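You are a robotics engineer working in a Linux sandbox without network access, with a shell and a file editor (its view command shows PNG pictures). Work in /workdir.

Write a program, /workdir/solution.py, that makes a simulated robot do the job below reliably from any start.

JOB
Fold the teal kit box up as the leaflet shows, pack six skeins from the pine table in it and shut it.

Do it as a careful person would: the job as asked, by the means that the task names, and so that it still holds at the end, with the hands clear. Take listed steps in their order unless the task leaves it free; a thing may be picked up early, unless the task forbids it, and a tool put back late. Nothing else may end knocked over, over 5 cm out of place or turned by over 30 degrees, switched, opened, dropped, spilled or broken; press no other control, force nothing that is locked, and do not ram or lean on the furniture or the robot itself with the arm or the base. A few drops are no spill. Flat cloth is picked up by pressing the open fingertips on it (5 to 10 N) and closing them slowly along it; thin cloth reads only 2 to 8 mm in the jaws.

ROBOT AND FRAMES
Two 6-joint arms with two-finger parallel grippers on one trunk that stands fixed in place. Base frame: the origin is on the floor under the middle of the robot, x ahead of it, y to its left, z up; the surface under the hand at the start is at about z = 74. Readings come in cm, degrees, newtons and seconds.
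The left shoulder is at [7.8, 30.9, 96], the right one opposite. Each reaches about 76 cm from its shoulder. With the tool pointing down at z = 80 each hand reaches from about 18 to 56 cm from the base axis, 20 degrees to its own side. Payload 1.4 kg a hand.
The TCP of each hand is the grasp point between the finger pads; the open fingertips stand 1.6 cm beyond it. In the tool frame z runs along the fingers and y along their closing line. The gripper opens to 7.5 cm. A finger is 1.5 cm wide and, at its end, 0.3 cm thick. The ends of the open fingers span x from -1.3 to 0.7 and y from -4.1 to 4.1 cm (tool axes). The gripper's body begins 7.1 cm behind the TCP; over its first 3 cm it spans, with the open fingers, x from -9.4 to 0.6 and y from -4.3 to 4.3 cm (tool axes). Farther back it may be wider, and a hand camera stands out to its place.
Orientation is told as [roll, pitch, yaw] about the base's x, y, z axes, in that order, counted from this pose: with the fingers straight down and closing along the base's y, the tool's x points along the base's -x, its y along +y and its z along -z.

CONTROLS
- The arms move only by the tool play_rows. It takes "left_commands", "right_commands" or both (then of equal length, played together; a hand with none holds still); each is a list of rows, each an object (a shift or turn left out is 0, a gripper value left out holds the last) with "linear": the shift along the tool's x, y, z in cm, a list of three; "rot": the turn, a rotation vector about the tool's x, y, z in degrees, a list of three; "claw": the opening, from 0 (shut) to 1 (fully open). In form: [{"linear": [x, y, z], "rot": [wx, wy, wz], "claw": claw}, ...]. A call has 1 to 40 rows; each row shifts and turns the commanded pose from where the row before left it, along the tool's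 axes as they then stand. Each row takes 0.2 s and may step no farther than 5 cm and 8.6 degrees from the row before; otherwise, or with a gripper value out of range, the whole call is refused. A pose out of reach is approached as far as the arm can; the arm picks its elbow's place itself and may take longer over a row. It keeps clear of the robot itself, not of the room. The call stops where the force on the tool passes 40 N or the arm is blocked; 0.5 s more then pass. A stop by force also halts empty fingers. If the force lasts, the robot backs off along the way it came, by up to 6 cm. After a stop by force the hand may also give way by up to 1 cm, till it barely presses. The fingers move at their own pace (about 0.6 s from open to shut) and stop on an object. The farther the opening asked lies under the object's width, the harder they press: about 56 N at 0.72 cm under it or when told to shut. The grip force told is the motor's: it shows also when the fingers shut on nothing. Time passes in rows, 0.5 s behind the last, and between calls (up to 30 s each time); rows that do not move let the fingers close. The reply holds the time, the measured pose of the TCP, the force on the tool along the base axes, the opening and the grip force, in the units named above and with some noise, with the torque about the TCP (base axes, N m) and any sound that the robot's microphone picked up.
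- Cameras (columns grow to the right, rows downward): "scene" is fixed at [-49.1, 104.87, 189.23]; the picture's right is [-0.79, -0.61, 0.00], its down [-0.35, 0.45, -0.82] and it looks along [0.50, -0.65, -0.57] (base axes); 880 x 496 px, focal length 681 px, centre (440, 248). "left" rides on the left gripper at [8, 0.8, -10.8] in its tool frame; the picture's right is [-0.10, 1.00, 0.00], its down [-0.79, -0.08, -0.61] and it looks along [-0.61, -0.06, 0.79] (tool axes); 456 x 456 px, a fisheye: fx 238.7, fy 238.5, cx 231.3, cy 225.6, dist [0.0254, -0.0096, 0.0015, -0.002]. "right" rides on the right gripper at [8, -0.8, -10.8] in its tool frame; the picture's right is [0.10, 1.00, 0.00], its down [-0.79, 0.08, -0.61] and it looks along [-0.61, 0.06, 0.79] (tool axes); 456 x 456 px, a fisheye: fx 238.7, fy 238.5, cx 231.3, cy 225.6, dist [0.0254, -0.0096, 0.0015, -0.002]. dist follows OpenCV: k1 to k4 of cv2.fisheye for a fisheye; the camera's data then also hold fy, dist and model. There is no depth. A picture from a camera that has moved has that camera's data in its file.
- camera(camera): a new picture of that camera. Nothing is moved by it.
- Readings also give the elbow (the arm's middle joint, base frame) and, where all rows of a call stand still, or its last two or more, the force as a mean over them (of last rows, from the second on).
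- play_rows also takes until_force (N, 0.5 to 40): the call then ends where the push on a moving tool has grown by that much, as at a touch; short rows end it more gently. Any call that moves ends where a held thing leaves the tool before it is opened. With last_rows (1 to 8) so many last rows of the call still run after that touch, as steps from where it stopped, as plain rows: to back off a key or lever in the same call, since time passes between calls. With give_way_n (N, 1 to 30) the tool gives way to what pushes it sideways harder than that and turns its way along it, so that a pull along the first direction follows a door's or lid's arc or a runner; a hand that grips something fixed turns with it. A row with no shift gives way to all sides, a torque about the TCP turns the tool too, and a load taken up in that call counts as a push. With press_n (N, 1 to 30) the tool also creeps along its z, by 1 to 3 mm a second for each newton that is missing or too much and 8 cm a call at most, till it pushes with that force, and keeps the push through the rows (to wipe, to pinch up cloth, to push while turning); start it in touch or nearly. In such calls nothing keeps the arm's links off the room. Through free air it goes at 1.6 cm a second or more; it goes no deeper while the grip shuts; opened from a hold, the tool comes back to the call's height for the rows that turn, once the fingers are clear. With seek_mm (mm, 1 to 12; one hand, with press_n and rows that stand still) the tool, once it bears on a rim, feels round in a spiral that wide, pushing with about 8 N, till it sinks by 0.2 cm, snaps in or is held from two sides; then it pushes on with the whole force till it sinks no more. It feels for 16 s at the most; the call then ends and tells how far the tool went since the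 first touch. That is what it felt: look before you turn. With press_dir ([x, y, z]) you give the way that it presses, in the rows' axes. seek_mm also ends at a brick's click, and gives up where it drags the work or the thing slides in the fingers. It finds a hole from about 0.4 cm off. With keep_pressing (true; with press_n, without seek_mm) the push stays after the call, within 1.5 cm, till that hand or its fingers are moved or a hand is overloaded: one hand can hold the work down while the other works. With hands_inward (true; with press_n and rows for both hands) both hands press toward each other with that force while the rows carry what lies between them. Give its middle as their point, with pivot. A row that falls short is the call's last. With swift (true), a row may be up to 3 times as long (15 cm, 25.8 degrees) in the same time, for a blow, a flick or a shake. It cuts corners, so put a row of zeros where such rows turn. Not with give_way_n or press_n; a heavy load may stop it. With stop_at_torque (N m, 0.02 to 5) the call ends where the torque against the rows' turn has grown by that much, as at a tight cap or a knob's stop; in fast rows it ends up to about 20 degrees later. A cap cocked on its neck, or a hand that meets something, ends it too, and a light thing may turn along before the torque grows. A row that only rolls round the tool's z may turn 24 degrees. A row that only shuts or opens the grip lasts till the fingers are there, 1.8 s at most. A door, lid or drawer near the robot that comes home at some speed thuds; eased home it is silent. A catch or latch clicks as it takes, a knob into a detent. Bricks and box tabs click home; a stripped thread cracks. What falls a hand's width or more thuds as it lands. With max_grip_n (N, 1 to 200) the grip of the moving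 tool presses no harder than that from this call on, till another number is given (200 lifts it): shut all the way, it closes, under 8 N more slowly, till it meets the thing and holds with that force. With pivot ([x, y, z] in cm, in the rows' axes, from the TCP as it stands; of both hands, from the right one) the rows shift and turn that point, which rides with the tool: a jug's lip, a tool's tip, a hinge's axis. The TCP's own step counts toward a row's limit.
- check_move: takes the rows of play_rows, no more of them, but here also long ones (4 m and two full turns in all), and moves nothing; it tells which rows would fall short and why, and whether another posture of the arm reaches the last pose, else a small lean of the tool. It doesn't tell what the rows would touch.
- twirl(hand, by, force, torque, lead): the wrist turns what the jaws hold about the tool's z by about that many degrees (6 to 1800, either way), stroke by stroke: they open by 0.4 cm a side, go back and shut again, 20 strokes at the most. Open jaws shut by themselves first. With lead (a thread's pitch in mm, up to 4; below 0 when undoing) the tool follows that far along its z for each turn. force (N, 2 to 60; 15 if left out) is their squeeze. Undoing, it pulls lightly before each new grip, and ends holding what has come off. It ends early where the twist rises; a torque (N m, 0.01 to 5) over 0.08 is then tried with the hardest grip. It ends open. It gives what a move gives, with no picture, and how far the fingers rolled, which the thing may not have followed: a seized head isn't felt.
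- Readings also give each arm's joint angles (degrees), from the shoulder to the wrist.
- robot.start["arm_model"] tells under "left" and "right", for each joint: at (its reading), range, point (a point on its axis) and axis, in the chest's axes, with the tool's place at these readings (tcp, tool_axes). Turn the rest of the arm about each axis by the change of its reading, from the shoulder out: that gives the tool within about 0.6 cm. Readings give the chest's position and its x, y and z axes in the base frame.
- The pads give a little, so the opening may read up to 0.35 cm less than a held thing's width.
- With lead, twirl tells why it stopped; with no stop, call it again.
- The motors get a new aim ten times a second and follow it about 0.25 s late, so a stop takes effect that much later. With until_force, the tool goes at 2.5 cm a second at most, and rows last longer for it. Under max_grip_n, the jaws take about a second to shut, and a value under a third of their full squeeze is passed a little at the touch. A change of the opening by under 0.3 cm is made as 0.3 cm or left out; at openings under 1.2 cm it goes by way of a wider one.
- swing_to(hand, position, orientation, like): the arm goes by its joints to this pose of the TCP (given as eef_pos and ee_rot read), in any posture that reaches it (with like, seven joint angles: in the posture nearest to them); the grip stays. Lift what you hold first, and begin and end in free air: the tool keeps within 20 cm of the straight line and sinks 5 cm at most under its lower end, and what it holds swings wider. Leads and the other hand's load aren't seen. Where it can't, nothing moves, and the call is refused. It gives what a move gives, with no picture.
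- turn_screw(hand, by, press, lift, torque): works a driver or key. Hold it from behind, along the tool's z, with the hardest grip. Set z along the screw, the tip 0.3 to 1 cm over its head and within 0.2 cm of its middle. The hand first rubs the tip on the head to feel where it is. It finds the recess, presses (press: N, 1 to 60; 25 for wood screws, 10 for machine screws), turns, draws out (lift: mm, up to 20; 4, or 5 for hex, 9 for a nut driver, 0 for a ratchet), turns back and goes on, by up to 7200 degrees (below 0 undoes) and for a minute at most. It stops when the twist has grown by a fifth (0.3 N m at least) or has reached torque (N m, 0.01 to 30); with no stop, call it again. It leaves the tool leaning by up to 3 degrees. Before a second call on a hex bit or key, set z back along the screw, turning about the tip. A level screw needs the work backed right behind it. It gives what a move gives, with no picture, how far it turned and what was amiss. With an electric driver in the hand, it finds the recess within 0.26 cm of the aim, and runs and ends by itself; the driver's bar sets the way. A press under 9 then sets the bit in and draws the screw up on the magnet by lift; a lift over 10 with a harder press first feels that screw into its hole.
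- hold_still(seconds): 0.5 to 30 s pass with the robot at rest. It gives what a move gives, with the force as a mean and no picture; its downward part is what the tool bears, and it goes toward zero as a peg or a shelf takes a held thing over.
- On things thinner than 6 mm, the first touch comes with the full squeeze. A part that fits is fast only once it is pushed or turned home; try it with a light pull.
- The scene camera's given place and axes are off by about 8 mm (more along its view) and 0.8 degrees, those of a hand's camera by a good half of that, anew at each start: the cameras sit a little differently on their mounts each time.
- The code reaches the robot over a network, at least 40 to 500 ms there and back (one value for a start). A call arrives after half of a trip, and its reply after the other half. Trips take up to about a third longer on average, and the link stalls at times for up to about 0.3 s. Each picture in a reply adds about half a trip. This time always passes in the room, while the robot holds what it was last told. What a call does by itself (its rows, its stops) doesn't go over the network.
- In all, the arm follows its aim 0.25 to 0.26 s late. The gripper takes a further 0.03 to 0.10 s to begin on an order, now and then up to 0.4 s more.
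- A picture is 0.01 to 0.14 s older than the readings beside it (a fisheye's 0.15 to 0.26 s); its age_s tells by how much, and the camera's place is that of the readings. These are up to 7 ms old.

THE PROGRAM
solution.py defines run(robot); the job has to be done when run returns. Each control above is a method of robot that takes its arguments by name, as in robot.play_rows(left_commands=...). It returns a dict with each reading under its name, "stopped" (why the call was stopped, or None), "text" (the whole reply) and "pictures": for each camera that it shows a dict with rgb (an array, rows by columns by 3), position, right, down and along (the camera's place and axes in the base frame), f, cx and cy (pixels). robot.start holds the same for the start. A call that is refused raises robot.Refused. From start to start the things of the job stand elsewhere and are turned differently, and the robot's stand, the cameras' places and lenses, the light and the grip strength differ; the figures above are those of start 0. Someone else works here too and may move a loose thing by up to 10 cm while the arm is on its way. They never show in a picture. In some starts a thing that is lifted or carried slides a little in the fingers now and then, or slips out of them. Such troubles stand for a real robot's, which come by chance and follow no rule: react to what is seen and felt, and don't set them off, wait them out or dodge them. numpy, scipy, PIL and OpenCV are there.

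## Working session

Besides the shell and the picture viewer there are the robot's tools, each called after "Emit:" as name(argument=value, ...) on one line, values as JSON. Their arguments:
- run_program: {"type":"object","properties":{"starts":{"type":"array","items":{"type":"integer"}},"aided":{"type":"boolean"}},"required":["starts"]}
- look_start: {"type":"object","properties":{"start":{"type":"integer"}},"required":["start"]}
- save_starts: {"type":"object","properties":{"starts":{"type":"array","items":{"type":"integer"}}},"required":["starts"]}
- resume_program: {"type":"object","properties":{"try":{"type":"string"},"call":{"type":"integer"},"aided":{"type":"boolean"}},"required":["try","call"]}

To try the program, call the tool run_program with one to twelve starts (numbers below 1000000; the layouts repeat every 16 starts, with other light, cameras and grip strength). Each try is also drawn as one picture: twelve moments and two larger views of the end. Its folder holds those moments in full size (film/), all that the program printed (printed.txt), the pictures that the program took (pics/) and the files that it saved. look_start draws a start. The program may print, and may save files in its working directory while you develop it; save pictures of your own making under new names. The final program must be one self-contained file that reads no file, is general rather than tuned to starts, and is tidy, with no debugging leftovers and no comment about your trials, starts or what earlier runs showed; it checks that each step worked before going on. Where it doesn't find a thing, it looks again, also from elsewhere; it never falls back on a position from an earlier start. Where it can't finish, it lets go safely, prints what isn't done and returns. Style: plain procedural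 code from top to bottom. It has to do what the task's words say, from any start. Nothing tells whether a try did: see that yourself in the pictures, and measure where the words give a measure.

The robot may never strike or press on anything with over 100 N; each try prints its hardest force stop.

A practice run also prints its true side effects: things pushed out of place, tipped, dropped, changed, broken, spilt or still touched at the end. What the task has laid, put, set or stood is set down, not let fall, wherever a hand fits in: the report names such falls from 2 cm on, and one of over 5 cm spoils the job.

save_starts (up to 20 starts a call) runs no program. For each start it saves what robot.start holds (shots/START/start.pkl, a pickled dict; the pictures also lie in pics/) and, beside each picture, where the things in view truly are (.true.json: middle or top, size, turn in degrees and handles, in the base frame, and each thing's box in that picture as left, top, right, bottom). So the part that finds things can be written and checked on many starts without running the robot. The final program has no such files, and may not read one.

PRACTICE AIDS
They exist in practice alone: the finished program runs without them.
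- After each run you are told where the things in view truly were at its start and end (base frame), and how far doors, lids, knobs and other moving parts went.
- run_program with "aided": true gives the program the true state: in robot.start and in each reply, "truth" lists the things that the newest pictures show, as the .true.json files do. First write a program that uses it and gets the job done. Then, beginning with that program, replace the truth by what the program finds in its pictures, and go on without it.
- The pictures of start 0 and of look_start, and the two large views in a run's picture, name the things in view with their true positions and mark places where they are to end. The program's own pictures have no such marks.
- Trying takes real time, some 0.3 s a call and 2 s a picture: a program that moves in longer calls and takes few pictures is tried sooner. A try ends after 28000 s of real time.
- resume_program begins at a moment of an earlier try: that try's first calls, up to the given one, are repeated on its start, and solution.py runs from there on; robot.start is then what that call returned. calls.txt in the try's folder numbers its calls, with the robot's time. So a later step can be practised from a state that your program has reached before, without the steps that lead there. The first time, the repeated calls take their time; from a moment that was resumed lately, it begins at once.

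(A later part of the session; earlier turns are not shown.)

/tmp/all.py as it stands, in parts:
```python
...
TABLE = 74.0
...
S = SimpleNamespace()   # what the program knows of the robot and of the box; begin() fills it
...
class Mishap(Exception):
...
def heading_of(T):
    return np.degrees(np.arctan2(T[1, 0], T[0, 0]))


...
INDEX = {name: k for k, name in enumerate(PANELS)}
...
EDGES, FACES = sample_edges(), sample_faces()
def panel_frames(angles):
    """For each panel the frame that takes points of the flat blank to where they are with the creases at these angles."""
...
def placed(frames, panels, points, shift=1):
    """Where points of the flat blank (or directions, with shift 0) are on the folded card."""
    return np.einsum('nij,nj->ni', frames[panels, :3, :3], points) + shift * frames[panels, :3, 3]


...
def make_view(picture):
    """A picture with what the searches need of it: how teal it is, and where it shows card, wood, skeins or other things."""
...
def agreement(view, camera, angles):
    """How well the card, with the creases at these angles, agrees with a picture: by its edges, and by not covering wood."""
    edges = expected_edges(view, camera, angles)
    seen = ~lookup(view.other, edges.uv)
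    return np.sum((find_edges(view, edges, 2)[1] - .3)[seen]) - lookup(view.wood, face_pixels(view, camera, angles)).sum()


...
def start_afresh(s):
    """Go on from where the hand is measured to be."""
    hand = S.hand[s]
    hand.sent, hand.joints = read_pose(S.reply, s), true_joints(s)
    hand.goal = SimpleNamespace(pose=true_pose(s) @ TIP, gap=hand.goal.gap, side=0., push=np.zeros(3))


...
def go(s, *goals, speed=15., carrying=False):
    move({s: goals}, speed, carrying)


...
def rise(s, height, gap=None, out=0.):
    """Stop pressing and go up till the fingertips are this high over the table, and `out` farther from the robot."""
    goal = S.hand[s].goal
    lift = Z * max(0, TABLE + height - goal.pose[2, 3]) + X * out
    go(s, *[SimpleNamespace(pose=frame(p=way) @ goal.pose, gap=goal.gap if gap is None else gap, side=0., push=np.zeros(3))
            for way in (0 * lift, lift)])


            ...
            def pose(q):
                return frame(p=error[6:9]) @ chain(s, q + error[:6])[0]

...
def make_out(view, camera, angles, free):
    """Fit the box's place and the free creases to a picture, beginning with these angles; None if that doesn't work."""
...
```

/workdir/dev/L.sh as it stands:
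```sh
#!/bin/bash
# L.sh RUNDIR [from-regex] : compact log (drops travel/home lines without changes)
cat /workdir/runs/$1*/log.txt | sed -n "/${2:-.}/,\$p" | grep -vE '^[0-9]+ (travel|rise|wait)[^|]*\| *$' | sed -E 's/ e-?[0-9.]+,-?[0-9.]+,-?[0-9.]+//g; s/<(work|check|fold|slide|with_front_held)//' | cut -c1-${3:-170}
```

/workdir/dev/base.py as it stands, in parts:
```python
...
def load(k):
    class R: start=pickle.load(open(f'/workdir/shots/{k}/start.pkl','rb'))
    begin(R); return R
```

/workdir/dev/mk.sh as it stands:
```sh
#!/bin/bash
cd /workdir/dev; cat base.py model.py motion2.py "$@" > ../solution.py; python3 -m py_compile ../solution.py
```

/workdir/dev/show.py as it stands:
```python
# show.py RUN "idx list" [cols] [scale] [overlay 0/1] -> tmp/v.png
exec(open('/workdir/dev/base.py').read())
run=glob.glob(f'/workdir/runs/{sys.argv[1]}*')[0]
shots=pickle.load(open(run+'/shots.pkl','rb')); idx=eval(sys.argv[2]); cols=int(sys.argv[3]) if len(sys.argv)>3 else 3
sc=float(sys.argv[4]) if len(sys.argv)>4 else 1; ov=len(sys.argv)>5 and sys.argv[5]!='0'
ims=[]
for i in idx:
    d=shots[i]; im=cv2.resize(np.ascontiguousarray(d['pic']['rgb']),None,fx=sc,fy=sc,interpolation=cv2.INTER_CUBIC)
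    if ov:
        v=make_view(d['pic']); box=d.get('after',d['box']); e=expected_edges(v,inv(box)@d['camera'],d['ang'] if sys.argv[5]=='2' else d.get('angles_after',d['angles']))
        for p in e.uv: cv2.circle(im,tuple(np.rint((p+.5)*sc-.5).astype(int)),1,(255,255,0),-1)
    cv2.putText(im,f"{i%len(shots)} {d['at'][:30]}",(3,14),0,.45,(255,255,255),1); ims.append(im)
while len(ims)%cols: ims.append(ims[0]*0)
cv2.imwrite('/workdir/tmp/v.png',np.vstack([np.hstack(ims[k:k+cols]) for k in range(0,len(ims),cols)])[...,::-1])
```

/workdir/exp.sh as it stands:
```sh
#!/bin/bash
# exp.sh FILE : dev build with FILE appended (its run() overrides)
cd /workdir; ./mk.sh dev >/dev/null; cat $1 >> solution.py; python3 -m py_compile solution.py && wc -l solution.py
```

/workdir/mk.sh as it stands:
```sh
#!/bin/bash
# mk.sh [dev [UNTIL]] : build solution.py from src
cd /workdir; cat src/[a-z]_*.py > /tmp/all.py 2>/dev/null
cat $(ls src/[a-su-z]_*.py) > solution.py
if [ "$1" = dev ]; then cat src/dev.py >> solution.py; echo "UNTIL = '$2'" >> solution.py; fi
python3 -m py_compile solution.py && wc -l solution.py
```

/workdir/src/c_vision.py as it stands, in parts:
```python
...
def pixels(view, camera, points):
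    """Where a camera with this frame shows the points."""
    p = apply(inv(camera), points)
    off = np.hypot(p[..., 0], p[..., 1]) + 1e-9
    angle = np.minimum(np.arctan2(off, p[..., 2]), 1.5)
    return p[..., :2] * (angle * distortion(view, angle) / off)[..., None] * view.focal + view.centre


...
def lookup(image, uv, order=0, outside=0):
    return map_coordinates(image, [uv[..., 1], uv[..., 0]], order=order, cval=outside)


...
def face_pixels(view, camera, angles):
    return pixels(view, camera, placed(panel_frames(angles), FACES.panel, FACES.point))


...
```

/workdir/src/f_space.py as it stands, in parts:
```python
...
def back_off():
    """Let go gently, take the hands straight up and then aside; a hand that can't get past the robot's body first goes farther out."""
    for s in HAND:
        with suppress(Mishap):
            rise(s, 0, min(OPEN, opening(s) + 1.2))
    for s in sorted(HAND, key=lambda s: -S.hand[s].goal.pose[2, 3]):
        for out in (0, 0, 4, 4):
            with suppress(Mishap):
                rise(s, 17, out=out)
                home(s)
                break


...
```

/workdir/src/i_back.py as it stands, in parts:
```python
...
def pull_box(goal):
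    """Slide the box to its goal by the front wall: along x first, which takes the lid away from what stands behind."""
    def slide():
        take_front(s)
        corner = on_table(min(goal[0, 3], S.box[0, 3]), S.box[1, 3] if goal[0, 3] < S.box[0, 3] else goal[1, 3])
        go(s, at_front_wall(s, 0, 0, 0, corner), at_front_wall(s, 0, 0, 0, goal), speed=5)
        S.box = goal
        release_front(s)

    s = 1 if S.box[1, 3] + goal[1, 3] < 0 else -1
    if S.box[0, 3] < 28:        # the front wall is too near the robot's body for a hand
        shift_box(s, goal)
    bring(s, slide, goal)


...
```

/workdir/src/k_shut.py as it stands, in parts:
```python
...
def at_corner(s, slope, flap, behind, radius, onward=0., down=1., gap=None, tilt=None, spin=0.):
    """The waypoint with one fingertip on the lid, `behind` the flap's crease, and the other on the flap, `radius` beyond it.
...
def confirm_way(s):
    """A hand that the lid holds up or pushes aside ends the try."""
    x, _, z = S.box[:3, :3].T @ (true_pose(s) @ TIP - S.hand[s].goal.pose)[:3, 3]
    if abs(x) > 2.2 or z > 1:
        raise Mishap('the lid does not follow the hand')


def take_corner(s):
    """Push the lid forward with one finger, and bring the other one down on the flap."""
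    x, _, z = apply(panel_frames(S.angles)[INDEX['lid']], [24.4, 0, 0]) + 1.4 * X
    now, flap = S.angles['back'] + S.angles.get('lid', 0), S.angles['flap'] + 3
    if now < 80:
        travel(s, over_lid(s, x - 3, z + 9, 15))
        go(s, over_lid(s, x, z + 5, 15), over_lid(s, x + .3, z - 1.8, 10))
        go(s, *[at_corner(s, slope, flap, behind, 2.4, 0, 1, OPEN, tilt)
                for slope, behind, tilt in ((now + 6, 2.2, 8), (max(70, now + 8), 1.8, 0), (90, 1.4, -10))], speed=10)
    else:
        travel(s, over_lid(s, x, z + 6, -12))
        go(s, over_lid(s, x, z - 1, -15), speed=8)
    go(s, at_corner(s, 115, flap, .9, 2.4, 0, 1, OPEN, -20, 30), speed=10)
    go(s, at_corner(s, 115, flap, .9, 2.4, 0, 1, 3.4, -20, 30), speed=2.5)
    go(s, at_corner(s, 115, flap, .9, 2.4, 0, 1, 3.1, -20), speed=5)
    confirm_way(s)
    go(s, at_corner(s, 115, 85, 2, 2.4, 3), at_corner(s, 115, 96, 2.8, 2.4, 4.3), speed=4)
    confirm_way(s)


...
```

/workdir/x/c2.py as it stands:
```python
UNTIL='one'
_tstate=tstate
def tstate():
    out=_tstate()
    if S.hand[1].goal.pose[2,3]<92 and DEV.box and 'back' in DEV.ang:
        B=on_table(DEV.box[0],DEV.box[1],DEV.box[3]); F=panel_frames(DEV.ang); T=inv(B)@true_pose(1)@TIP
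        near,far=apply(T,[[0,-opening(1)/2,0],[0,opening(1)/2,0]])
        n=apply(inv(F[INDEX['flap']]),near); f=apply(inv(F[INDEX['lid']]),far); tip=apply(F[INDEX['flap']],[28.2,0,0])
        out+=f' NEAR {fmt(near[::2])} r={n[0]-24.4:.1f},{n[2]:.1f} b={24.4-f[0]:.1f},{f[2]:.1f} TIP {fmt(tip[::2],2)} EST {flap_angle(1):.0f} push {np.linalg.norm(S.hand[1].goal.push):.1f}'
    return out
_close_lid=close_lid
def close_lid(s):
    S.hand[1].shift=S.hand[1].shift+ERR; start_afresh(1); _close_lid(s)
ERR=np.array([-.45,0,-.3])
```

```bash
cd /workdir; cat src/c_vision.py; cat dev/relook.py dev/base.py | head -60
```

```text
# ------------------------------------------------------------------ pictures

def make_view(picture):
    """A picture with what the searches need of it: how teal it is, and where it shows card, wood, skeins or other things."""
    rgb = cv2.GaussianBlur(picture['rgb'].astype(np.float32), (0, 0), .6)
    red, green, blue = np.moveaxis(rgb, -1, 0)
    level = rgb.mean(-1) + 12
    teal = (green + blue) / 2 - red
    card = (green - red > .27 * level) & (blue - green < .45 * teal + 4) & (blue > red - 2)
    wood = (red - blue > .4 * level) & (green - blue > .35 * (red - blue)) & (red > .95 * green)
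    wool = red - green > .75 * level
    core = binary_fill_holes(wool) & ~wool & wood
    wood &= ~core & (level > .42 * np.median(level[wood]))
    other = cv2.morphologyEx((~card & ~wood).astype(np.uint8), cv2.MORPH_OPEN, cv2.getStructuringElement(cv2.MORPH_ELLIPSE, (11, 11)))
    axes = np.array([picture['right'], picture['down'], picture['along']]).T
    return SimpleNamespace(teal=teal, level=level, card=card, wood=wood, other=cv2.dilate(other, np.ones((3, 3))) > 0,
                           red=wool | core, core=core, pink=(red - green > .6 * level) & (blue - green > .08 * level),
                           pose=frame(Rotation.from_matrix(axes).as_matrix(), picture['position']), dist=picture['dist'],
                           focal=np.array([picture['f'], picture['fy']]), centre=np.array([picture['cx'], picture['cy']]))


def distortion(view, angle):
    return 1 + sum(k * angle ** (2 * n + 2) for n, k in enumerate(view.dist))


def pixels(view, camera, points):
    """Where a camera with this frame shows the points."""
    p = apply(inv(camera), points)
    off = np.hypot(p[..., 0], p[..., 1]) + 1e-9
    angle = np.minimum(np.arctan2(off, p[..., 2]), 1.5)
    return p[..., :2] * (angle * distortion(view, angle) / off)[..., None] * view.focal + view.centre


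def rays(view, camera, uv):
    xy = (uv - view.centre) / view.focal
    angle = bent = np.linalg.norm(xy, axis=-1) + 1e-9
    for _ in range(5):
        angle = bent / distortion(view, angle)
    return np.concatenate([xy * (np.sin(angle) / bent)[..., None], np.cos(angle)[..., None]], -1) @ camera[:3, :3].T


def lookup(image, uv, order=0, outside=0):
    return map_coordinates(image, [uv[..., 1], uv[..., 0]], order=order, cval=outside)


def expected_edges(view, camera, angles, panels=None):
    """The points where a camera (in box axes) should see a teal face end, with their pixels and the way out in the picture."""
    pick = slice(None) if panels is None else np.isin(EDGES.panel, panels)
    panel, point, cut = EDGES.panel[pick], EDGES.point[pick].copy(), EDGES.cut[pick]
    frames, eye = panel_frames(angles), camera[:3, 3]
    out, up = placed(frames, panel, EDGES.normal[pick], 0), frames[panel, :3, 2]
    top = np.sum((eye - placed(frames, panel, point)) * up, 1) > CARD / 2
    point[:, 2] = CARD * top
    place = placed(frames, panel, point)
    far = np.linalg.norm(place - eye, axis=1)
    across = unit(np.cross(np.cross(out, up), place - eye))
    across *= np.sign(np.sum(across * out, 1))[:, None]
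    cut_width = np.maximum(np.sum(across * up, 1) * np.where(top, -CARD, CARD), 0)
    pixel = far / view.focal[0]
    hidden = card_distance(frames, eye, place - .1 * out, panel) < far - .3
    backed = np.isfinite(card_distance(frames, eye, place + across * (cut_width + 2.5 * pixel)[:, None], panel))
    uv = pixels(view, camera, place)
    along = unit(pixels(view, camera, place + .05 * np.cross(out, up)) - uv)
    way = np.column_stack([along[:, 1], -along[:, 0]])
    way *= np.sign(np.sum((pixels(view, camera, place + .05 * across) - uv) * way, 1))[:, None]
    use = ~hidden & (~backed | cut & (cut_width > .7 * pixel)) & np.all((uv > 4) & (uv < len(view.teal) - 5), 1)
    return SimpleNamespace(panel=panel[use], point=point[use], uv=uv[use], way=way[use], backed=backed[use])


def find_edges(view, edges, span):
    """How far out from each expected point the teal ends, within span pixels, and how clearly (0 for not at all, up to 1)."""
    steps = np.arange(-span - 3, span + 3.1, .5)
    uv = edges.uv[:, None] + edges.way[:, None] * steps[:, None]
    teal = lookup(view.teal, uv, 1)
    fall = teal[:, 4:-8] - teal[:, 8:-4]
    clear = fall / np.maximum(teal[:, 1:-11], 12) * lookup(view.card, uv[:, 1:-11])
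    clear *= ~lookup(view.other, uv[:, 12:], outside=1) & (edges.backed[:, None] | ~lookup(view.card, uv[:, 12:]))
    peak = np.pad((fall[:, 1:-1] >= fall[:, :-2]) & (fall[:, 1:-1] > fall[:, 2:]), ((0, 0), (1, 1)))
    clear = np.clip(clear * peak / np.where(edges.backed, .5, .9)[:, None], 0, 1)
    best = np.argmax(clear / (1 + (steps[6:-6] / span) ** 2), 1)
    rows = np.arange(len(best))
    before, at, after = (fall[rows, np.clip(best + k, 0, fall.shape[1] - 1)] for k in (-1, 0, 1))
    return steps[best + 6] + .25 * (before - after) / np.minimum(before - 2 * at + after, -1e-6), clear[rows, best]


def face_pixels(view, camera, angles):
    return pixels(view, camera, placed(panel_frames(angles), FACES.panel, FACES.point))


def fit_card(view, camera, angles, doubt, spans, free=(), panels=None):
    """Fit the card to a picture.

    camera is the first guess of the camera in box axes, angles that of the creases, of which the free ones may change.
    doubt tells how far off the guess may be: the box by a shift and a turn, then the camera by a shift and a turn.
    """
    prior = np.r_[doubt[0], doubt[0], doubt[1], [doubt[2]] * 3, [doubt[3]] * 3, [10.] * len(free)]

    def unpack(v):
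        box = frame(rot(Z * v[2]), [v[0], v[1], 0])
        return box, inv(box) @ camera @ nudge(v[3:9]), {**angles, **{n: angles.get(n, 0) + d for n, d in zip(free, v[9:])}}

    def offsets(v):
        _, eye, creases = unpack(v)
        uv = pixels(view, eye, placed(panel_frames(creases), edges.panel, edges.point))
        return np.sum((uv - edges.uv) * edges.way, 1)

    v = np.zeros(len(prior))
    for span in spans:
        edges = expected_edges(view, *unpack(v)[1:], panels)
        found, clear = find_edges(view, edges, span)
        slopes = np.column_stack([offsets(v + step) * 100 for step in np.eye(len(v)) / 100])
        weight, change = (clear > .35) * clear * np.where(edges.backed, .4, 1) / max(1, span / 4) ** 2, np.zeros(len(v))
        for width in span * np.array([1, .6, .4, .3, .25]):
            share = weight / (1 + ((found - slopes @ change) / width) ** 2) ** 2
            firmness = slopes.T @ (slopes * share[:, None]) + np.diag(prior ** -2.)
            change = np.linalg.solve(firmness, slopes.T @ (share * found) - v / prior ** 2)
        v = v + change
    box, eye, creases = unpack(v)
    matched = (clear > .35) & (np.abs(found - slopes @ change) < 1.2)
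    seen = ~lookup(view.other, edges.uv + 3 * edges.way) & ~lookup(view.other, edges.uv - 3 * edges.way)
    spread = np.sqrt(np.diag(np.linalg.inv(firmness)))
    faces = face_pixels(view, eye, creases)[slice(None) if panels is None else np.isin(FACES.panel, panels)]
    return SimpleNamespace(box=box, camera=eye, angles=creases, matched=matched.sum(), share=(matched & seen).sum() / max(seen.sum(), 1),
                           astray=lookup(view.wood, faces).sum() / max(lookup(view.card, faces).sum(), 1),
                           spread=spread[:3], unsure=dict(zip(free, spread[9:])))


def search_box(view, camera, angles, shift, turn):
    """The move of the box along the table, within these bounds, that best puts card on teal and its surroundings on wood."""
    frames, eye = panel_frames(angles), camera[:3, 3]
    inside = placed(frames, FACES.panel, FACES.point)[::2]
    grid = np.array([(x, y, 0) for x in np.arange(-24, 36, 2.) for y in np.arange(-22, 23, 2.)])
    clear = np.isinf(card_distance(frames, eye, grid))
    near = np.linalg.norm(grid[:, None, :2] - inside[:, :2], axis=2).min(1) < 5
    points, signs = np.r_[inside, grid[clear & near]], np.r_[np.ones(len(inside)), -np.ones(np.sum(clear & near))]
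    evidence = view.card.astype(np.float32) - view.wood
    best = np.zeros(3)
    for reach, step, swing, stride in ((shift, 1.5, turn, 6), (1.5, .5, 6, 2)):
        shifts = best[:2] + np.mgrid[-reach:reach + .01:step, -reach:reach + .01:step].reshape(2, -1).T
        tries = []
        for angle in best[2] + np.arange(-swing, swing + 1, stride):
            moved = (points @ rot(Z * angle).T)[None] + np.pad(shifts, ((0, 0), (0, 1)))[:, None]
            scores = lookup(evidence, pixels(view, camera, moved)) @ signs
            tries.append((scores.max(), *shifts[scores.argmax()], angle))
        best = np.array(max(tries)[1:])
    return frame(rot(Z * best[2]), [best[0], best[1], 0])


def agreement(view, camera, angles):
    """How well the card, with the creases at these angles, agrees with a picture: by its edges, and by not covering wood."""
    edges = expected_edges(view, camera, angles)
    seen = ~lookup(view.other, edges.uv)
    return np.sum((find_edges(view, edges, 2)[1] - .3)[seen]) - lookup(view.wood, face_pixels(view, camera, angles)).sum()


MAP_STEP = .25
MAP = np.moveaxis(np.mgrid[10:90:MAP_STEP, -60:50:MAP_STEP, TABLE:TABLE + 1], 0, -1)[:, :, 0]
SKEIN_RADIUS, SKEIN_HEIGHT = 2.4, 2.7


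def on_map(image, points):
    """The values of a map of the table at these points."""
    return lookup(image, (np.asarray(points)[..., 1::-1] - MAP[0, 0, 1::-1]) / MAP_STEP, 1)


def skeins_in(view, camera, floor=0.):
    """The middles of the skeins that a picture shows whole, if they lie at this height over the table."""
    uv = pixels(view, camera, MAP + Z * (floor + SKEIN_HEIGHT / 2))
    wool = (lookup(view.red.astype(np.float32), uv, 1) > .5).astype(np.uint8)
    for outline in cv2.findContours(wool, cv2.RETR_EXTERNAL, cv2.CHAIN_APPROX_SIMPLE)[0]:
        single = cv2.minEnclosingCircle(outline)[1] * MAP_STEP < 1.8 * SKEIN_RADIUS
        cv2.fillPoly(wool, [cv2.convexHull(outline) if single else outline], 1)
    pink, depth, found = lookup(view.pink, uv), distance_transform_edt(wool) * MAP_STEP, []
    while depth.max() > .85 * SKEIN_RADIUS:
        radius = depth.max()
        off = np.linalg.norm(MAP - MAP[np.unravel_index(depth.argmax(), depth.shape)], axis=-1)
        core = np.maximum(depth - radius + .5, 0) * (off < SKEIN_RADIUS)
        if radius < 1.35 * SKEIN_RADIUS and pink[off < SKEIN_RADIUS].mean() > .35:
            found.append(np.tensordot(core, MAP, 2) / core.sum())
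        depth[off < 1.5 * SKEIN_RADIUS] = 0
    return found


def cores_in(view):
    """The pixels of the yellow cores in the skeins' tops."""
    _, _, stats, middles = cv2.connectedComponentsWithStats(np.uint8(view.core))
    return middles[1:][stats[1:, cv2.CC_STAT_AREA] > 40]
# relook.py RUNGLOB... : redo the looks offline
exec(open('/workdir/dev/base.py').read())
import re,time
src=open('/workdir/src/dev.py').read(); exec(src[src.index('NAMES = '):src.index('def log(')])
for g in sys.argv[1:]:
  for run in sorted(glob.glob(f'/workdir/runs/{g}*')):
    shots=pickle.load(open(run+'/shots.pkl','rb')); frees={}
    for l in open(run+'/log.txt'):
        m=re.match(r'\s+LOOK#(\d+)',l)
        if m: frees[int(m.group(1))]=[n for k in re.findall(r' (\w+)=',l) for n in PANELS if short(n)==k]
    for i,free in frees.items():
        d=shots[i]; S.box,S.angles=d['box'],{**d['ang'],**{n:d['angles'].get(n,0) for n in free}}
        if not free and 'all' not in sys.argv: continue
        picture=lambda s:(make_view(d['pic']),d['camera'])
        last=[]; _f=fit_card
        def fit_card(*a,**k): last.append(_f(*a,**k)); return last[-1]
        t=time.time(); ok=look(d['s'],*free); fit_card=_f; tb=d['tbox']; f=last[-1]
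        err=[S.angles.get(n,0)-d['ang'].get(n,0) for n in free]
        print(run[-11:],i,ok,'box',fmt([S.box[0,3]-tb[0],S.box[1,3]-tb[1],heading_of(S.box)-tb[3]]),*[f"{short(n)}={d['ang'].get(n,0):.0f}{e:+.1f}~{f.unsure.get(n,99):.1f}" for n,e in zip(free,err)],f.matched,round(f.share,2),round(f.astray,3),f'{time.time()-t:.1f}s','  <<<<' if not ok or np.abs(err+[0]).max()>4 else '')
import pickle,sys,glob
import numpy as np
np.set_printoptions(precision=2,suppress=True,linewidth=200)
exec(open('/workdir/solution.py').read().split('# ================================================================== DEV')[0])
def load(k):
    class R: start=pickle.load(open(f'/workdir/shots/{k}/start.pkl','rb'))
    begin(R); return R
```

```bash
cd /workdir; cat > tmp/r1.py <<'EOF'
exec(open('/workdir/dev/base.py').read())
shots=pickle.load(open('/workdir/runs/079_start14/shots.pkl','rb'))
for i in (9,10,11,12):
    d=shots[i]; view=make_view(d['pic']); print(i,d['tbox'],{k:round(v) for k,v in d['ang'].items() if k in('back','lid','flap')},{k:round(v) for k,v in d['angles'].items() if k in('back','lid','flap')})
    for st in [dict(back=88, lid=91, flap=88), dict(back=51, lid=50, flap=58), dict(back=48, lid=15, flap=54)]:
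        S.box=d['box']
        f=make_out(view,d['camera'],{**d['angles'],**st},['back','lid'])
        print('  ',st, f and (f.box[:2,3],round(heading_of(f.box)),round(f.angles['back']),round(f.angles['lid']),f.matched,round(f.share,2),round(agreement(view,f.camera,f.angles)),f.unsure))
EOF
python3 tmp/r1.py; python3 dev/show.py 079_start14 "[9,10,11,12]" 4 1 1
```

```text
9 [32.3, 1.7, 74.1, 14.0, 0] {'back': 45, 'lid': 14, 'flap': 53} {'back': 44, 'flap': 54, 'lid': 15}
   {'back': 88, 'lid': 91, 'flap': 88} (array([33.27,  1.54]), 14, 91, 74, np.int64(109), np.float64(0.53), 55, {'back': np.float64(1.1549216346314393), 'lid': np.float64(1.6134729811544666)})
   {'back': 51, 'lid': 50, 'flap': 58} None
   {'back': 48, 'lid': 15, 'flap': 54} None
10 [32.3, 1.7, 74.1, 14.0, 0] {'back': 45, 'lid': 14, 'flap': 53} {'back': 91, 'flap': 88, 'lid': 74}
   {'back': 88, 'lid': 91, 'flap': 88} (array([33.26,  1.5 ]), 14, 118, 89, np.int64(113), np.float64(0.52), 52, {'back': np.float64(5.774057959459965), 'lid': np.float64(6.646409943138408)})
   {'back': 51, 'lid': 50, 'flap': 58} None
   {'back': 48, 'lid': 15, 'flap': 54} None
11 [32.3, 1.7, 74.1, 14.0, 0] {'back': 45, 'lid': 14, 'flap': 53} {'back': 91, 'flap': 88, 'lid': 74}
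   {'back': 88, 'lid': 91, 'flap': 88} (array([33.52,  1.5 ]), 13, 92, 83, np.int64(119), np.float64(0.59), 61, {'back': np.float64(0.9504041098514531), 'lid': np.float64(1.126075792777982)})
   {'back': 51, 'lid': 50, 'flap': 58} (array([33.49,  1.57]), 13, 31, 35, np.int64(142), np.float64(0.67), 96, {'back': np.float64(3.2393714155556226), 'lid': np.float64(4.587855006561038)})
   {'back': 48, 'lid': 15, 'flap': 54} (array([33.49,  1.6 ]), 14, 45, 13, np.int64(160), np.float64(0.8), 103, {'back': np.float64(2.2941884784891786), 'lid': np.float64(3.53463379764361)})
12 [32.3, 1.7, 74.1, 14.0, 0] {'back': 45, 'lid': 14, 'flap': 53} {'back': 91, 'flap': 88, 'lid': 74}
   {'back': 88, 'lid': 91, 'flap': 88} (array([32.87,  1.45]), 14, 89, 85, np.int64(91), np.float64(0.51), 70, {'back': np.float64(2.021237071180896), 'lid': np.float64(1.7276566464919374)})
   {'back': 51, 'lid': 50, 'flap': 58} None
   {'back': 48, 'lid': 15, 'flap': 54} None
```

View /workdir/tmp/v.png

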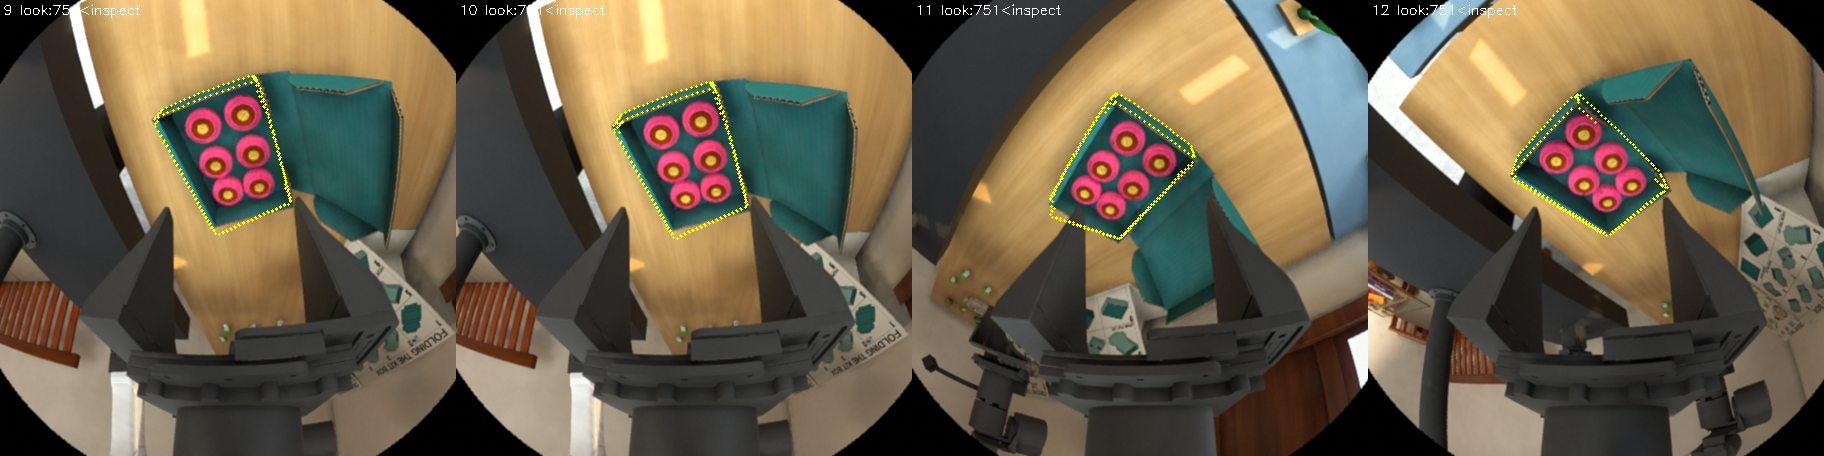

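```bash
cd /workdir; python3 - <<'EOF'
p='src/c_vision.py'; t=open(p).read()
t=t.replace('''def face_pixels(view, camera, angles):
    return pixels(view, camera, placed(panel_frames(angles), FACES.panel, FACES.point))
''','''def judge_faces(view, camera, angles):
    """For each point of FACES whether the picture shows card there, and whether it shows what the card should hide."""
    uv = pixels(view, camera, placed(panel_frames(angles), FACES.panel, FACES.point))
    return np.array([lookup(view.card, uv), lookup(view.wood, uv) | lookup(view.red, uv) & (FACES.panel == INDEX['lid'])])
''')
t=t.replace('''    faces = face_pixels(view, eye, creases)[slice(None) if panels is None else np.isin(FACES.panel, panels)]
''','''    right, wrong = judge_faces(view, eye, creases)[:, slice(None) if panels is None else np.isin(FACES.panel, panels)].sum(1)
''')
t=t.replace('''                           astray=lookup(view.wood, faces).sum() / max(lookup(view.card, faces).sum(), 1),
                           spread=spread[:3], unsure''','''                           astray=wrong / max(right, 1), spread=spread[:3], unsure''')
t=t.replace("by its edges, and by not covering wood.","by its edges, and by its faces.")
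t=t.replace("- lookup(view.wood, face_pixels(view, camera, angles)).sum()","- judge_faces(view, camera, angles)[1].sum()")
open(p,'w').write(t)
p='src/k_shut.py'; t=open(p).read()
t=t.replace('''    go(s, at_corner(s, 115, 85, 2, 2.4, 3), at_corner(s, 115, 96, 2.8, 2.4, 4.3), speed=4)
    confirm_way(s)
''','''    go(s, at_corner(s, 115, flap + 8, 1.2, 2.1, 1), at_corner(s, 115, 85, 2, 2.7, 3, .3), at_corner(s, 115, 96, 2.8, 2.6, 4.3, .3), speed=4)
''')
open(p,'w').write(t)
p='src/f_space.py'; t=open(p).read()
t=t.replace('''        for out in (0, 0, 4, 4):
            with suppress(Mishap):
                rise(s, 17, out=out)
''','''        height = np.clip(S.hand[s].goal.pose[2, 3] - TABLE + 8, 17, 24)
        for out in (0, 0, 4, 4):
            with suppress(Mishap):
                rise(s, height, out=out)
''')
open(p,'w').write(t)
p='x/c2.py'; t=open(p).read()
t=t.replace("S.hand[1].shift=S.hand[1].shift+ERR; start_afresh(1);","S.hand[1].shift=S.hand[1].shift+ERR; ERR[:]=0; start_afresh(1);").replace("ERR=np.array([-.45,0,-.3])","ERR=np.array([.45,0,.3])")
open(p,'w').write(t)
EOF
grep -n face_pixels src/*.py dev/show.py; ./exp.sh x/c2.py; python3 tmp/r1.py | cut -c1-150
```

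```text
1876 solution.py
9 [32.3, 1.7, 74.1, 14.0, 0] {'back': 45, 'lid': 14, 'flap': 53} {'back': 44, 'flap': 54, 'lid': 15}
   {'back': 88, 'lid': 91, 'flap': 88} None
   {'back': 51, 'lid': 50, 'flap': 58} None
   {'back': 48, 'lid': 15, 'flap': 54} None
10 [32.3, 1.7, 74.1, 14.0, 0] {'back': 45, 'lid': 14, 'flap': 53} {'back': 91, 'flap': 88, 'lid': 74}
   {'back': 88, 'lid': 91, 'flap': 88} None
   {'back': 51, 'lid': 50, 'flap': 58} None
   {'back': 48, 'lid': 15, 'flap': 54} None
11 [32.3, 1.7, 74.1, 14.0, 0] {'back': 45, 'lid': 14, 'flap': 53} {'back': 91, 'flap': 88, 'lid': 74}
   {'back': 88, 'lid': 91, 'flap': 88} None
   {'back': 51, 'lid': 50, 'flap': 58} (array([33.49,  1.57]), 13, 31, 35, np.int64(142), np.float64(0.67), 96, {'back': np.float64(3.2393714155556226
   {'back': 48, 'lid': 15, 'flap': 54} (array([33.49,  1.6 ]), 14, 45, 13, np.int64(160), np.float64(0.8), 103, {'back': np.float64(2.2941884784891786
12 [32.3, 1.7, 74.1, 14.0, 0] {'back': 45, 'lid': 14, 'flap': 53} {'back': 91, 'flap': 88, 'lid': 74}
   {'back': 88, 'lid': 91, 'flap': 88} None
   {'back': 51, 'lid': 50, 'flap': 58} None
   {'back': 48, 'lid': 15, 'flap': 54} None
```

Emit:
resume_program(try="073_start14", call=831, aided=true)

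```text
start 14: the program ran to its end; ended at 1551 s after 40 calls; force stops 0; side effects: none; picture: runs/081_start14/film.png
truly, at the start (base frame, cm): teal kit box middle [37.6, -0.9, 74.1], turned -81.0 degrees; skein middle [39.2, -24.3, 75.3], turned -27.0 degrees; teal kit box inside top [37.8, -0.9, 74.3], turned -81.0 degrees; skein middle [47.1, -21.5, 75.3], turned 6.0 degrees; skein middle [30.0, -23.0, 75.3], turned -75.0 degrees; skein middle [53.0, 19.8, 75.3], turned -93.0 degrees; skein middle [29.1, 19.1, 75.3], turned -178.0 degrees; skein middle [40.4, 20.4, 75.3], turned -125.0 degrees; teal kit box right front ear middle [30.2, -14.3, 74.1], turned to -0.0 degrees (shut 90.0, open 0.0); teal kit box right side middle [39.6, -12.8, 74.1], turned to 0.0 degrees (shut 90.0, open 0.0); teal kit box front wall middle [28.5, -2.4, 74.1], turned to -0.0 degrees (shut 90.0, open 0.0); teal kit box wall top middle [25.8, -2.9, 74.1], turned to -0.0 degrees (shut 90.0, open 0.0); teal kit box inner wall middle [23.2, -3.3, 74.1], turned to -0.0 degrees (shut 90.0, open 0.0); teal kit box right back ear middle [48.7, -11.3, 74.1], turned to 0.0 degrees (shut 90.0, open 0.0); teal kit box left front ear middle [26.3, 9.4, 74.1], turned to -0.0 degrees (shut 90.0, open 0.0); teal kit box left side middle [35.7, 10.9, 74.1], turned to 0.0 degrees (shut 90.0, open 0.0)
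truly, at the end (base frame, cm): teal kit box inside top [34.3, 0.4, 74.3], turned -90.0 degrees; leaf pair middle [27.5, 36.8, 79.5], turned 0.0 degrees; leaf pair middle [27.5, 42.0, 79.5], turned 0.0 degrees; teal kit box left side middle [34.1, 10.1, 76.5], turned to 89.6 degrees (shut 90.0, open 0.0); teal kit box left lid wing middle [34.6, 9.5, 76.8], turned to 93.4 degrees (shut 90.0, open 0.0); teal kit box right side middle [34.2, -9.2, 76.5], turned to 89.6 degrees (shut 90.0, open 0.0); leaf pair middle [27.5, 47.2, 79.5], turned 0.0 degrees; leaf stand middle [27.5, 47.2, 75.5], turned -90.0 degrees; teal kit box wall top middle [27.5, 0.4, 78.9], turned to 82.0 degrees (shut 90.0, open 0.0); leaf pair middle [27.5, 52.4, 79.5], turned 0.0 degrees; teal kit box lid middle [34.8, 0.4, 78.6], turned to 94.8 degrees (shut 90.0, open 0.0); teal kit box inner wall middle [27.9, 0.4, 76.6], turned to 97.1 degrees (shut 90.0, open 0.0); teal kit box lid flap middle [28.4, 0.4, 76.4], turned to 84.9 degrees (shut 90.0, open 0.0); teal kit box front wall middle [27.2, 0.4, 76.5], turned to 89.4 degrees (shut 90.0, open 0.0); teal kit box back wall middle [41.2, 0.5, 76.5], turned to 87.5 degrees (shut 90.0, open 0.0); leaflet middle [63.3, -39.5, 87.3], turned -94.0 degrees
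truly, parts that move: teal kit box right front ear turns from 90 (shut) to 0 (open) degrees: -0 at the start, -0 to -0 on the way, -0 at the end; teal kit box right side turns from 90 (shut) to 0 (open) degrees: 0 at the start, 0 to 89.6 on the way, 89.6 at the end; teal kit box front wall turns from 90 (shut) to 0 (open) degrees: -0 at the start, -0 to 90.4 on the way, 89.4 at the end; teal kit box wall top turns from 90 (shut) to 0 (open) degrees: -0 at the start, -0 to 82 on the way, 82 at the end; teal kit box inner wall turns from 90 (shut) to 0 (open) degrees: -0 at the start, -0 to 103 on the way, 97.1 at the end; teal kit box right back ear turns from 90 (shut) to 0 (open) degrees: 0 at the start, 0 to 90.4 on the way, 89.7 at the end; teal kit box left front ear turns from 90 (shut) to 0 (open) degrees: -0 at the start, -0 to -0 on the way, -0 at the end; teal kit box left side turns from 90 (shut) to 0 (open) degrees: 0 at the start, 0 to 89.6 on the way, 89.6 at the end
```

```bash
cd /workdir; dev/L.sh 081_start14 resumed 230 2>/dev/null | sed -n '11,50p' | grep -v get_behind | head -24
```

```text
842 take_corner:1603<close_lid L 2.08,0.41,16.04 F-1,0,1 o3.4 | box 34.6,0.1,74.2,1.0,0.0 lid=27 NEAR -0.5,17.7 r=1.6,-1.2 b=0.6,-0.8 TIP -2.86,16.85 EST 62 push 1.0
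843 take_corner:1604<close_lid L 1.90,0.14,16.07 F-1,1,0 o3.1 | box 34.6,0.1,74.1,1.0,0.0 flap=55 NEAR -1.1,17.1 r=2.1,-0.6 b=0.5,-0.7 TIP -2.87,16.79 EST 76 push 1.0
844 take_corner:1606<close_lid L 2.73,0.30,15.13 F2,-0,-7 o3.9 | flap=68 NEAR -1.0,16.4 r=1.9,-0.3 b=1.7,-1.0 TIP -2.91,15.93 EST 93 push 4.3
848 lower:1638<tuck_flap L 1.90,0.33,12.75 F2,-1,-6 o4.5 R 7.19,-0.99,3.41 F-3,-0,-0 o0.0 | box 34.5,0.1,74.1,1.0,0.0 flap=88 lid=36 NEAR -2.4,14.1 r=2.0,-0.0 b=3.4,-0.5 TIP -3.87,13.14 EST 89 push 4.1
849 lower:1638<tuck_flap L 0.25,0.42,11.44 F3,0,-4 o4.2 R 7.18,-0.99,3.42 F-3,-0,-0 o0.0 | flap=92 lid=49 NEAR -3.9,11.7 r=1.8,0.2 b=3.5,-0.6 TIP -5.28,10.28 EST 97 push 4.1
850 lower:1638<tuck_flap L -0.56,0.41,10.43 F4,-0,-4 o4.2 R 7.14,-1.02,3.63 F-3,-0,0 o0.0 | lid=57 NEAR -4.7,10.1 r=1.8,0.2 b=3.6,-0.6 TIP -5.93,8.51 EST 100 push 4.6
851 lower:1638<tuck_flap L -1.00,0.42,9.70 F4,0,-3 o4.2 R 7.13,-1.03,3.61 F-4,0,0 o0.0 | lid=63 NEAR -5.1,9.0 r=1.7,0.3 b=3.6,-0.6 TIP -6.22,7.31 EST 101 push 4.9
852 lower:1638<tuck_flap L -1.29,0.41,9.14 F5,0,-3 o4.2 R 7.14,-1.04,3.62 F-4,0,0 o0.0 | lid=66 NEAR -5.3,8.2 r=1.7,0.3 b=3.7,-0.6 TIP -6.35,6.41 EST 102 push 5.1
853 lower:1638<tuck_flap L -1.49,0.40,8.67 F5,0,-3 o4.2 R 7.12,-1.04,3.62 F-4,0,0 o0.0 | lid=70 NEAR -5.5,7.5 r=1.7,0.3 b=3.7,-0.7 TIP -6.43,5.62 EST 103 push 5.3
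854 lower:1638<tuck_flap L -1.75,0.37,7.27 F5,0,-3 o4.1 R 7.23,-1.03,3.62 F-5,0,0 o0.0 | flap=97 back=89 rim=82 inner=97 lid=81 NEAR -5.4,5.5 r=1.6,0.4 b=3.8,-0.7 TIP -5.95,3.35 EST 108 push 5.6
   TEXT ['heard: click, click']
855 lower:1638<tuck_flap L -1.78,0.49,7.09 F-0,1,-1 o4.6 R 7.32,-1.17,3.87 F-1,0,0 o0.0 | box 34.1,0.3,74.1,0.0,0.0 flap=92 back=86 lid=83 beR=89 NEAR -5.7,5.5 r=1.7,0.1 b=4.0,-0.6 TIP -6.06,3.36 EST 90 push 2.7
856 lower:1638<tuck_flap L -1.74,0.56,6.94 F-1,0,-1 o5.2 R 7.29,-1.32,3.79 F0,1,1 o0.0 | box 34.0,0.4,74.1,0.0,0.0  NEAR -6.4,7.8 r=-0.5,-0.9 b=4.2,-0.5 TIP -6.06,3.36 EST -2 push 3.0
857 press_lid:1620<close_lid L -1.29,0.67,5.36 F-0,-1,-4 o7.5 | box 34.2,0.4,74.1,0.0,0.0 back=88 flap=86 lid=94 NEAR -8.3,6.5 r=-1.8,-2.6 b=4.7,-0.6 TIP -6.00,0.76 EST -23 push 2.0
858 press_lid:1620<close_lid L -1.34,0.68,5.18 F-1,-0,-4 o7.5 | beR=90 beL=90 NEAR -8.4,6.3 r=-1.6,-2.7 b=4.7,-0.4 TIP -6.00,0.76 EST -26 push 4.0
859 wait:605<press_lid:1623 L -1.35,0.68,5.17 F-1,-0,-4 o7.5 R 7.28,-1.32,3.79 F0,1,1 o0.0 | lid=94 NEAR -8.4,6.3 r=-1.8,-2.7 b=4.7,-0.5 TIP -5.95,0.60 EST -26 push 4.0
860 press_lid:1624<close_lid L -1.70,0.60,6.18 F-1,-0,1 o7.5 | box 34.1,0.4,74.1,0.0,0.0 flap=85 beR=90 beL=90 NEAR -8.6,7.4 r=-2.8,-3.0 b=4.5,-1.5 TIP -6.03,0.61 EST -10 push 0.0
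861 close_lid:1663<close_lid R 9.94,12.94,10.07 F-0,1,1 o0.0 | sL=90 NEAR -8.7,7.4 r=-2.8,-3.0 b=4.5,-1.5 TIP -6.03,0.61 EST -7 push 0.0
862 travel:578<home:620 R -2.86,27.05,19.04 F-0,-0,1 o7.5 |  NEAR -8.6,7.4 r=-2.9,-3.0 b=4.5,-1.6 TIP -6.03,0.61 EST 157 push 0.0
   LOOK#1 L inspect:772 True 34.3,0.5,0.0 true 34.1,0.4,74.1,0.0,0.0 back=82.4(87.3) lid=96.8(94.8) fit 209/0.84/0.03/0.14
MARK shut call 871 time 1550.5 | sR=89 feR=89 beR=90 sL=90 beL=90 feL=90 back=88 front=90 inner=97 rim=82 wL=94 lid=94 wR=91 flap=85
FINISHED
```

```bash
cd /workdir; python3 - <<'EOF'
p='src/i_back.py'; t=open(p).read()
t=t.replace("""    if S.box[0, 3] < 28:        # the front wall is too near the robot's body for a hand
""","""    if S.box[0, 3] < 28 and S.angles.get('lid', 0) < 10:        # the front wall is too near the robot's body for a hand
""")
open(p,'w').write(t)
EOF
./mk.sh dev
```

```text
1862 solution.py
```

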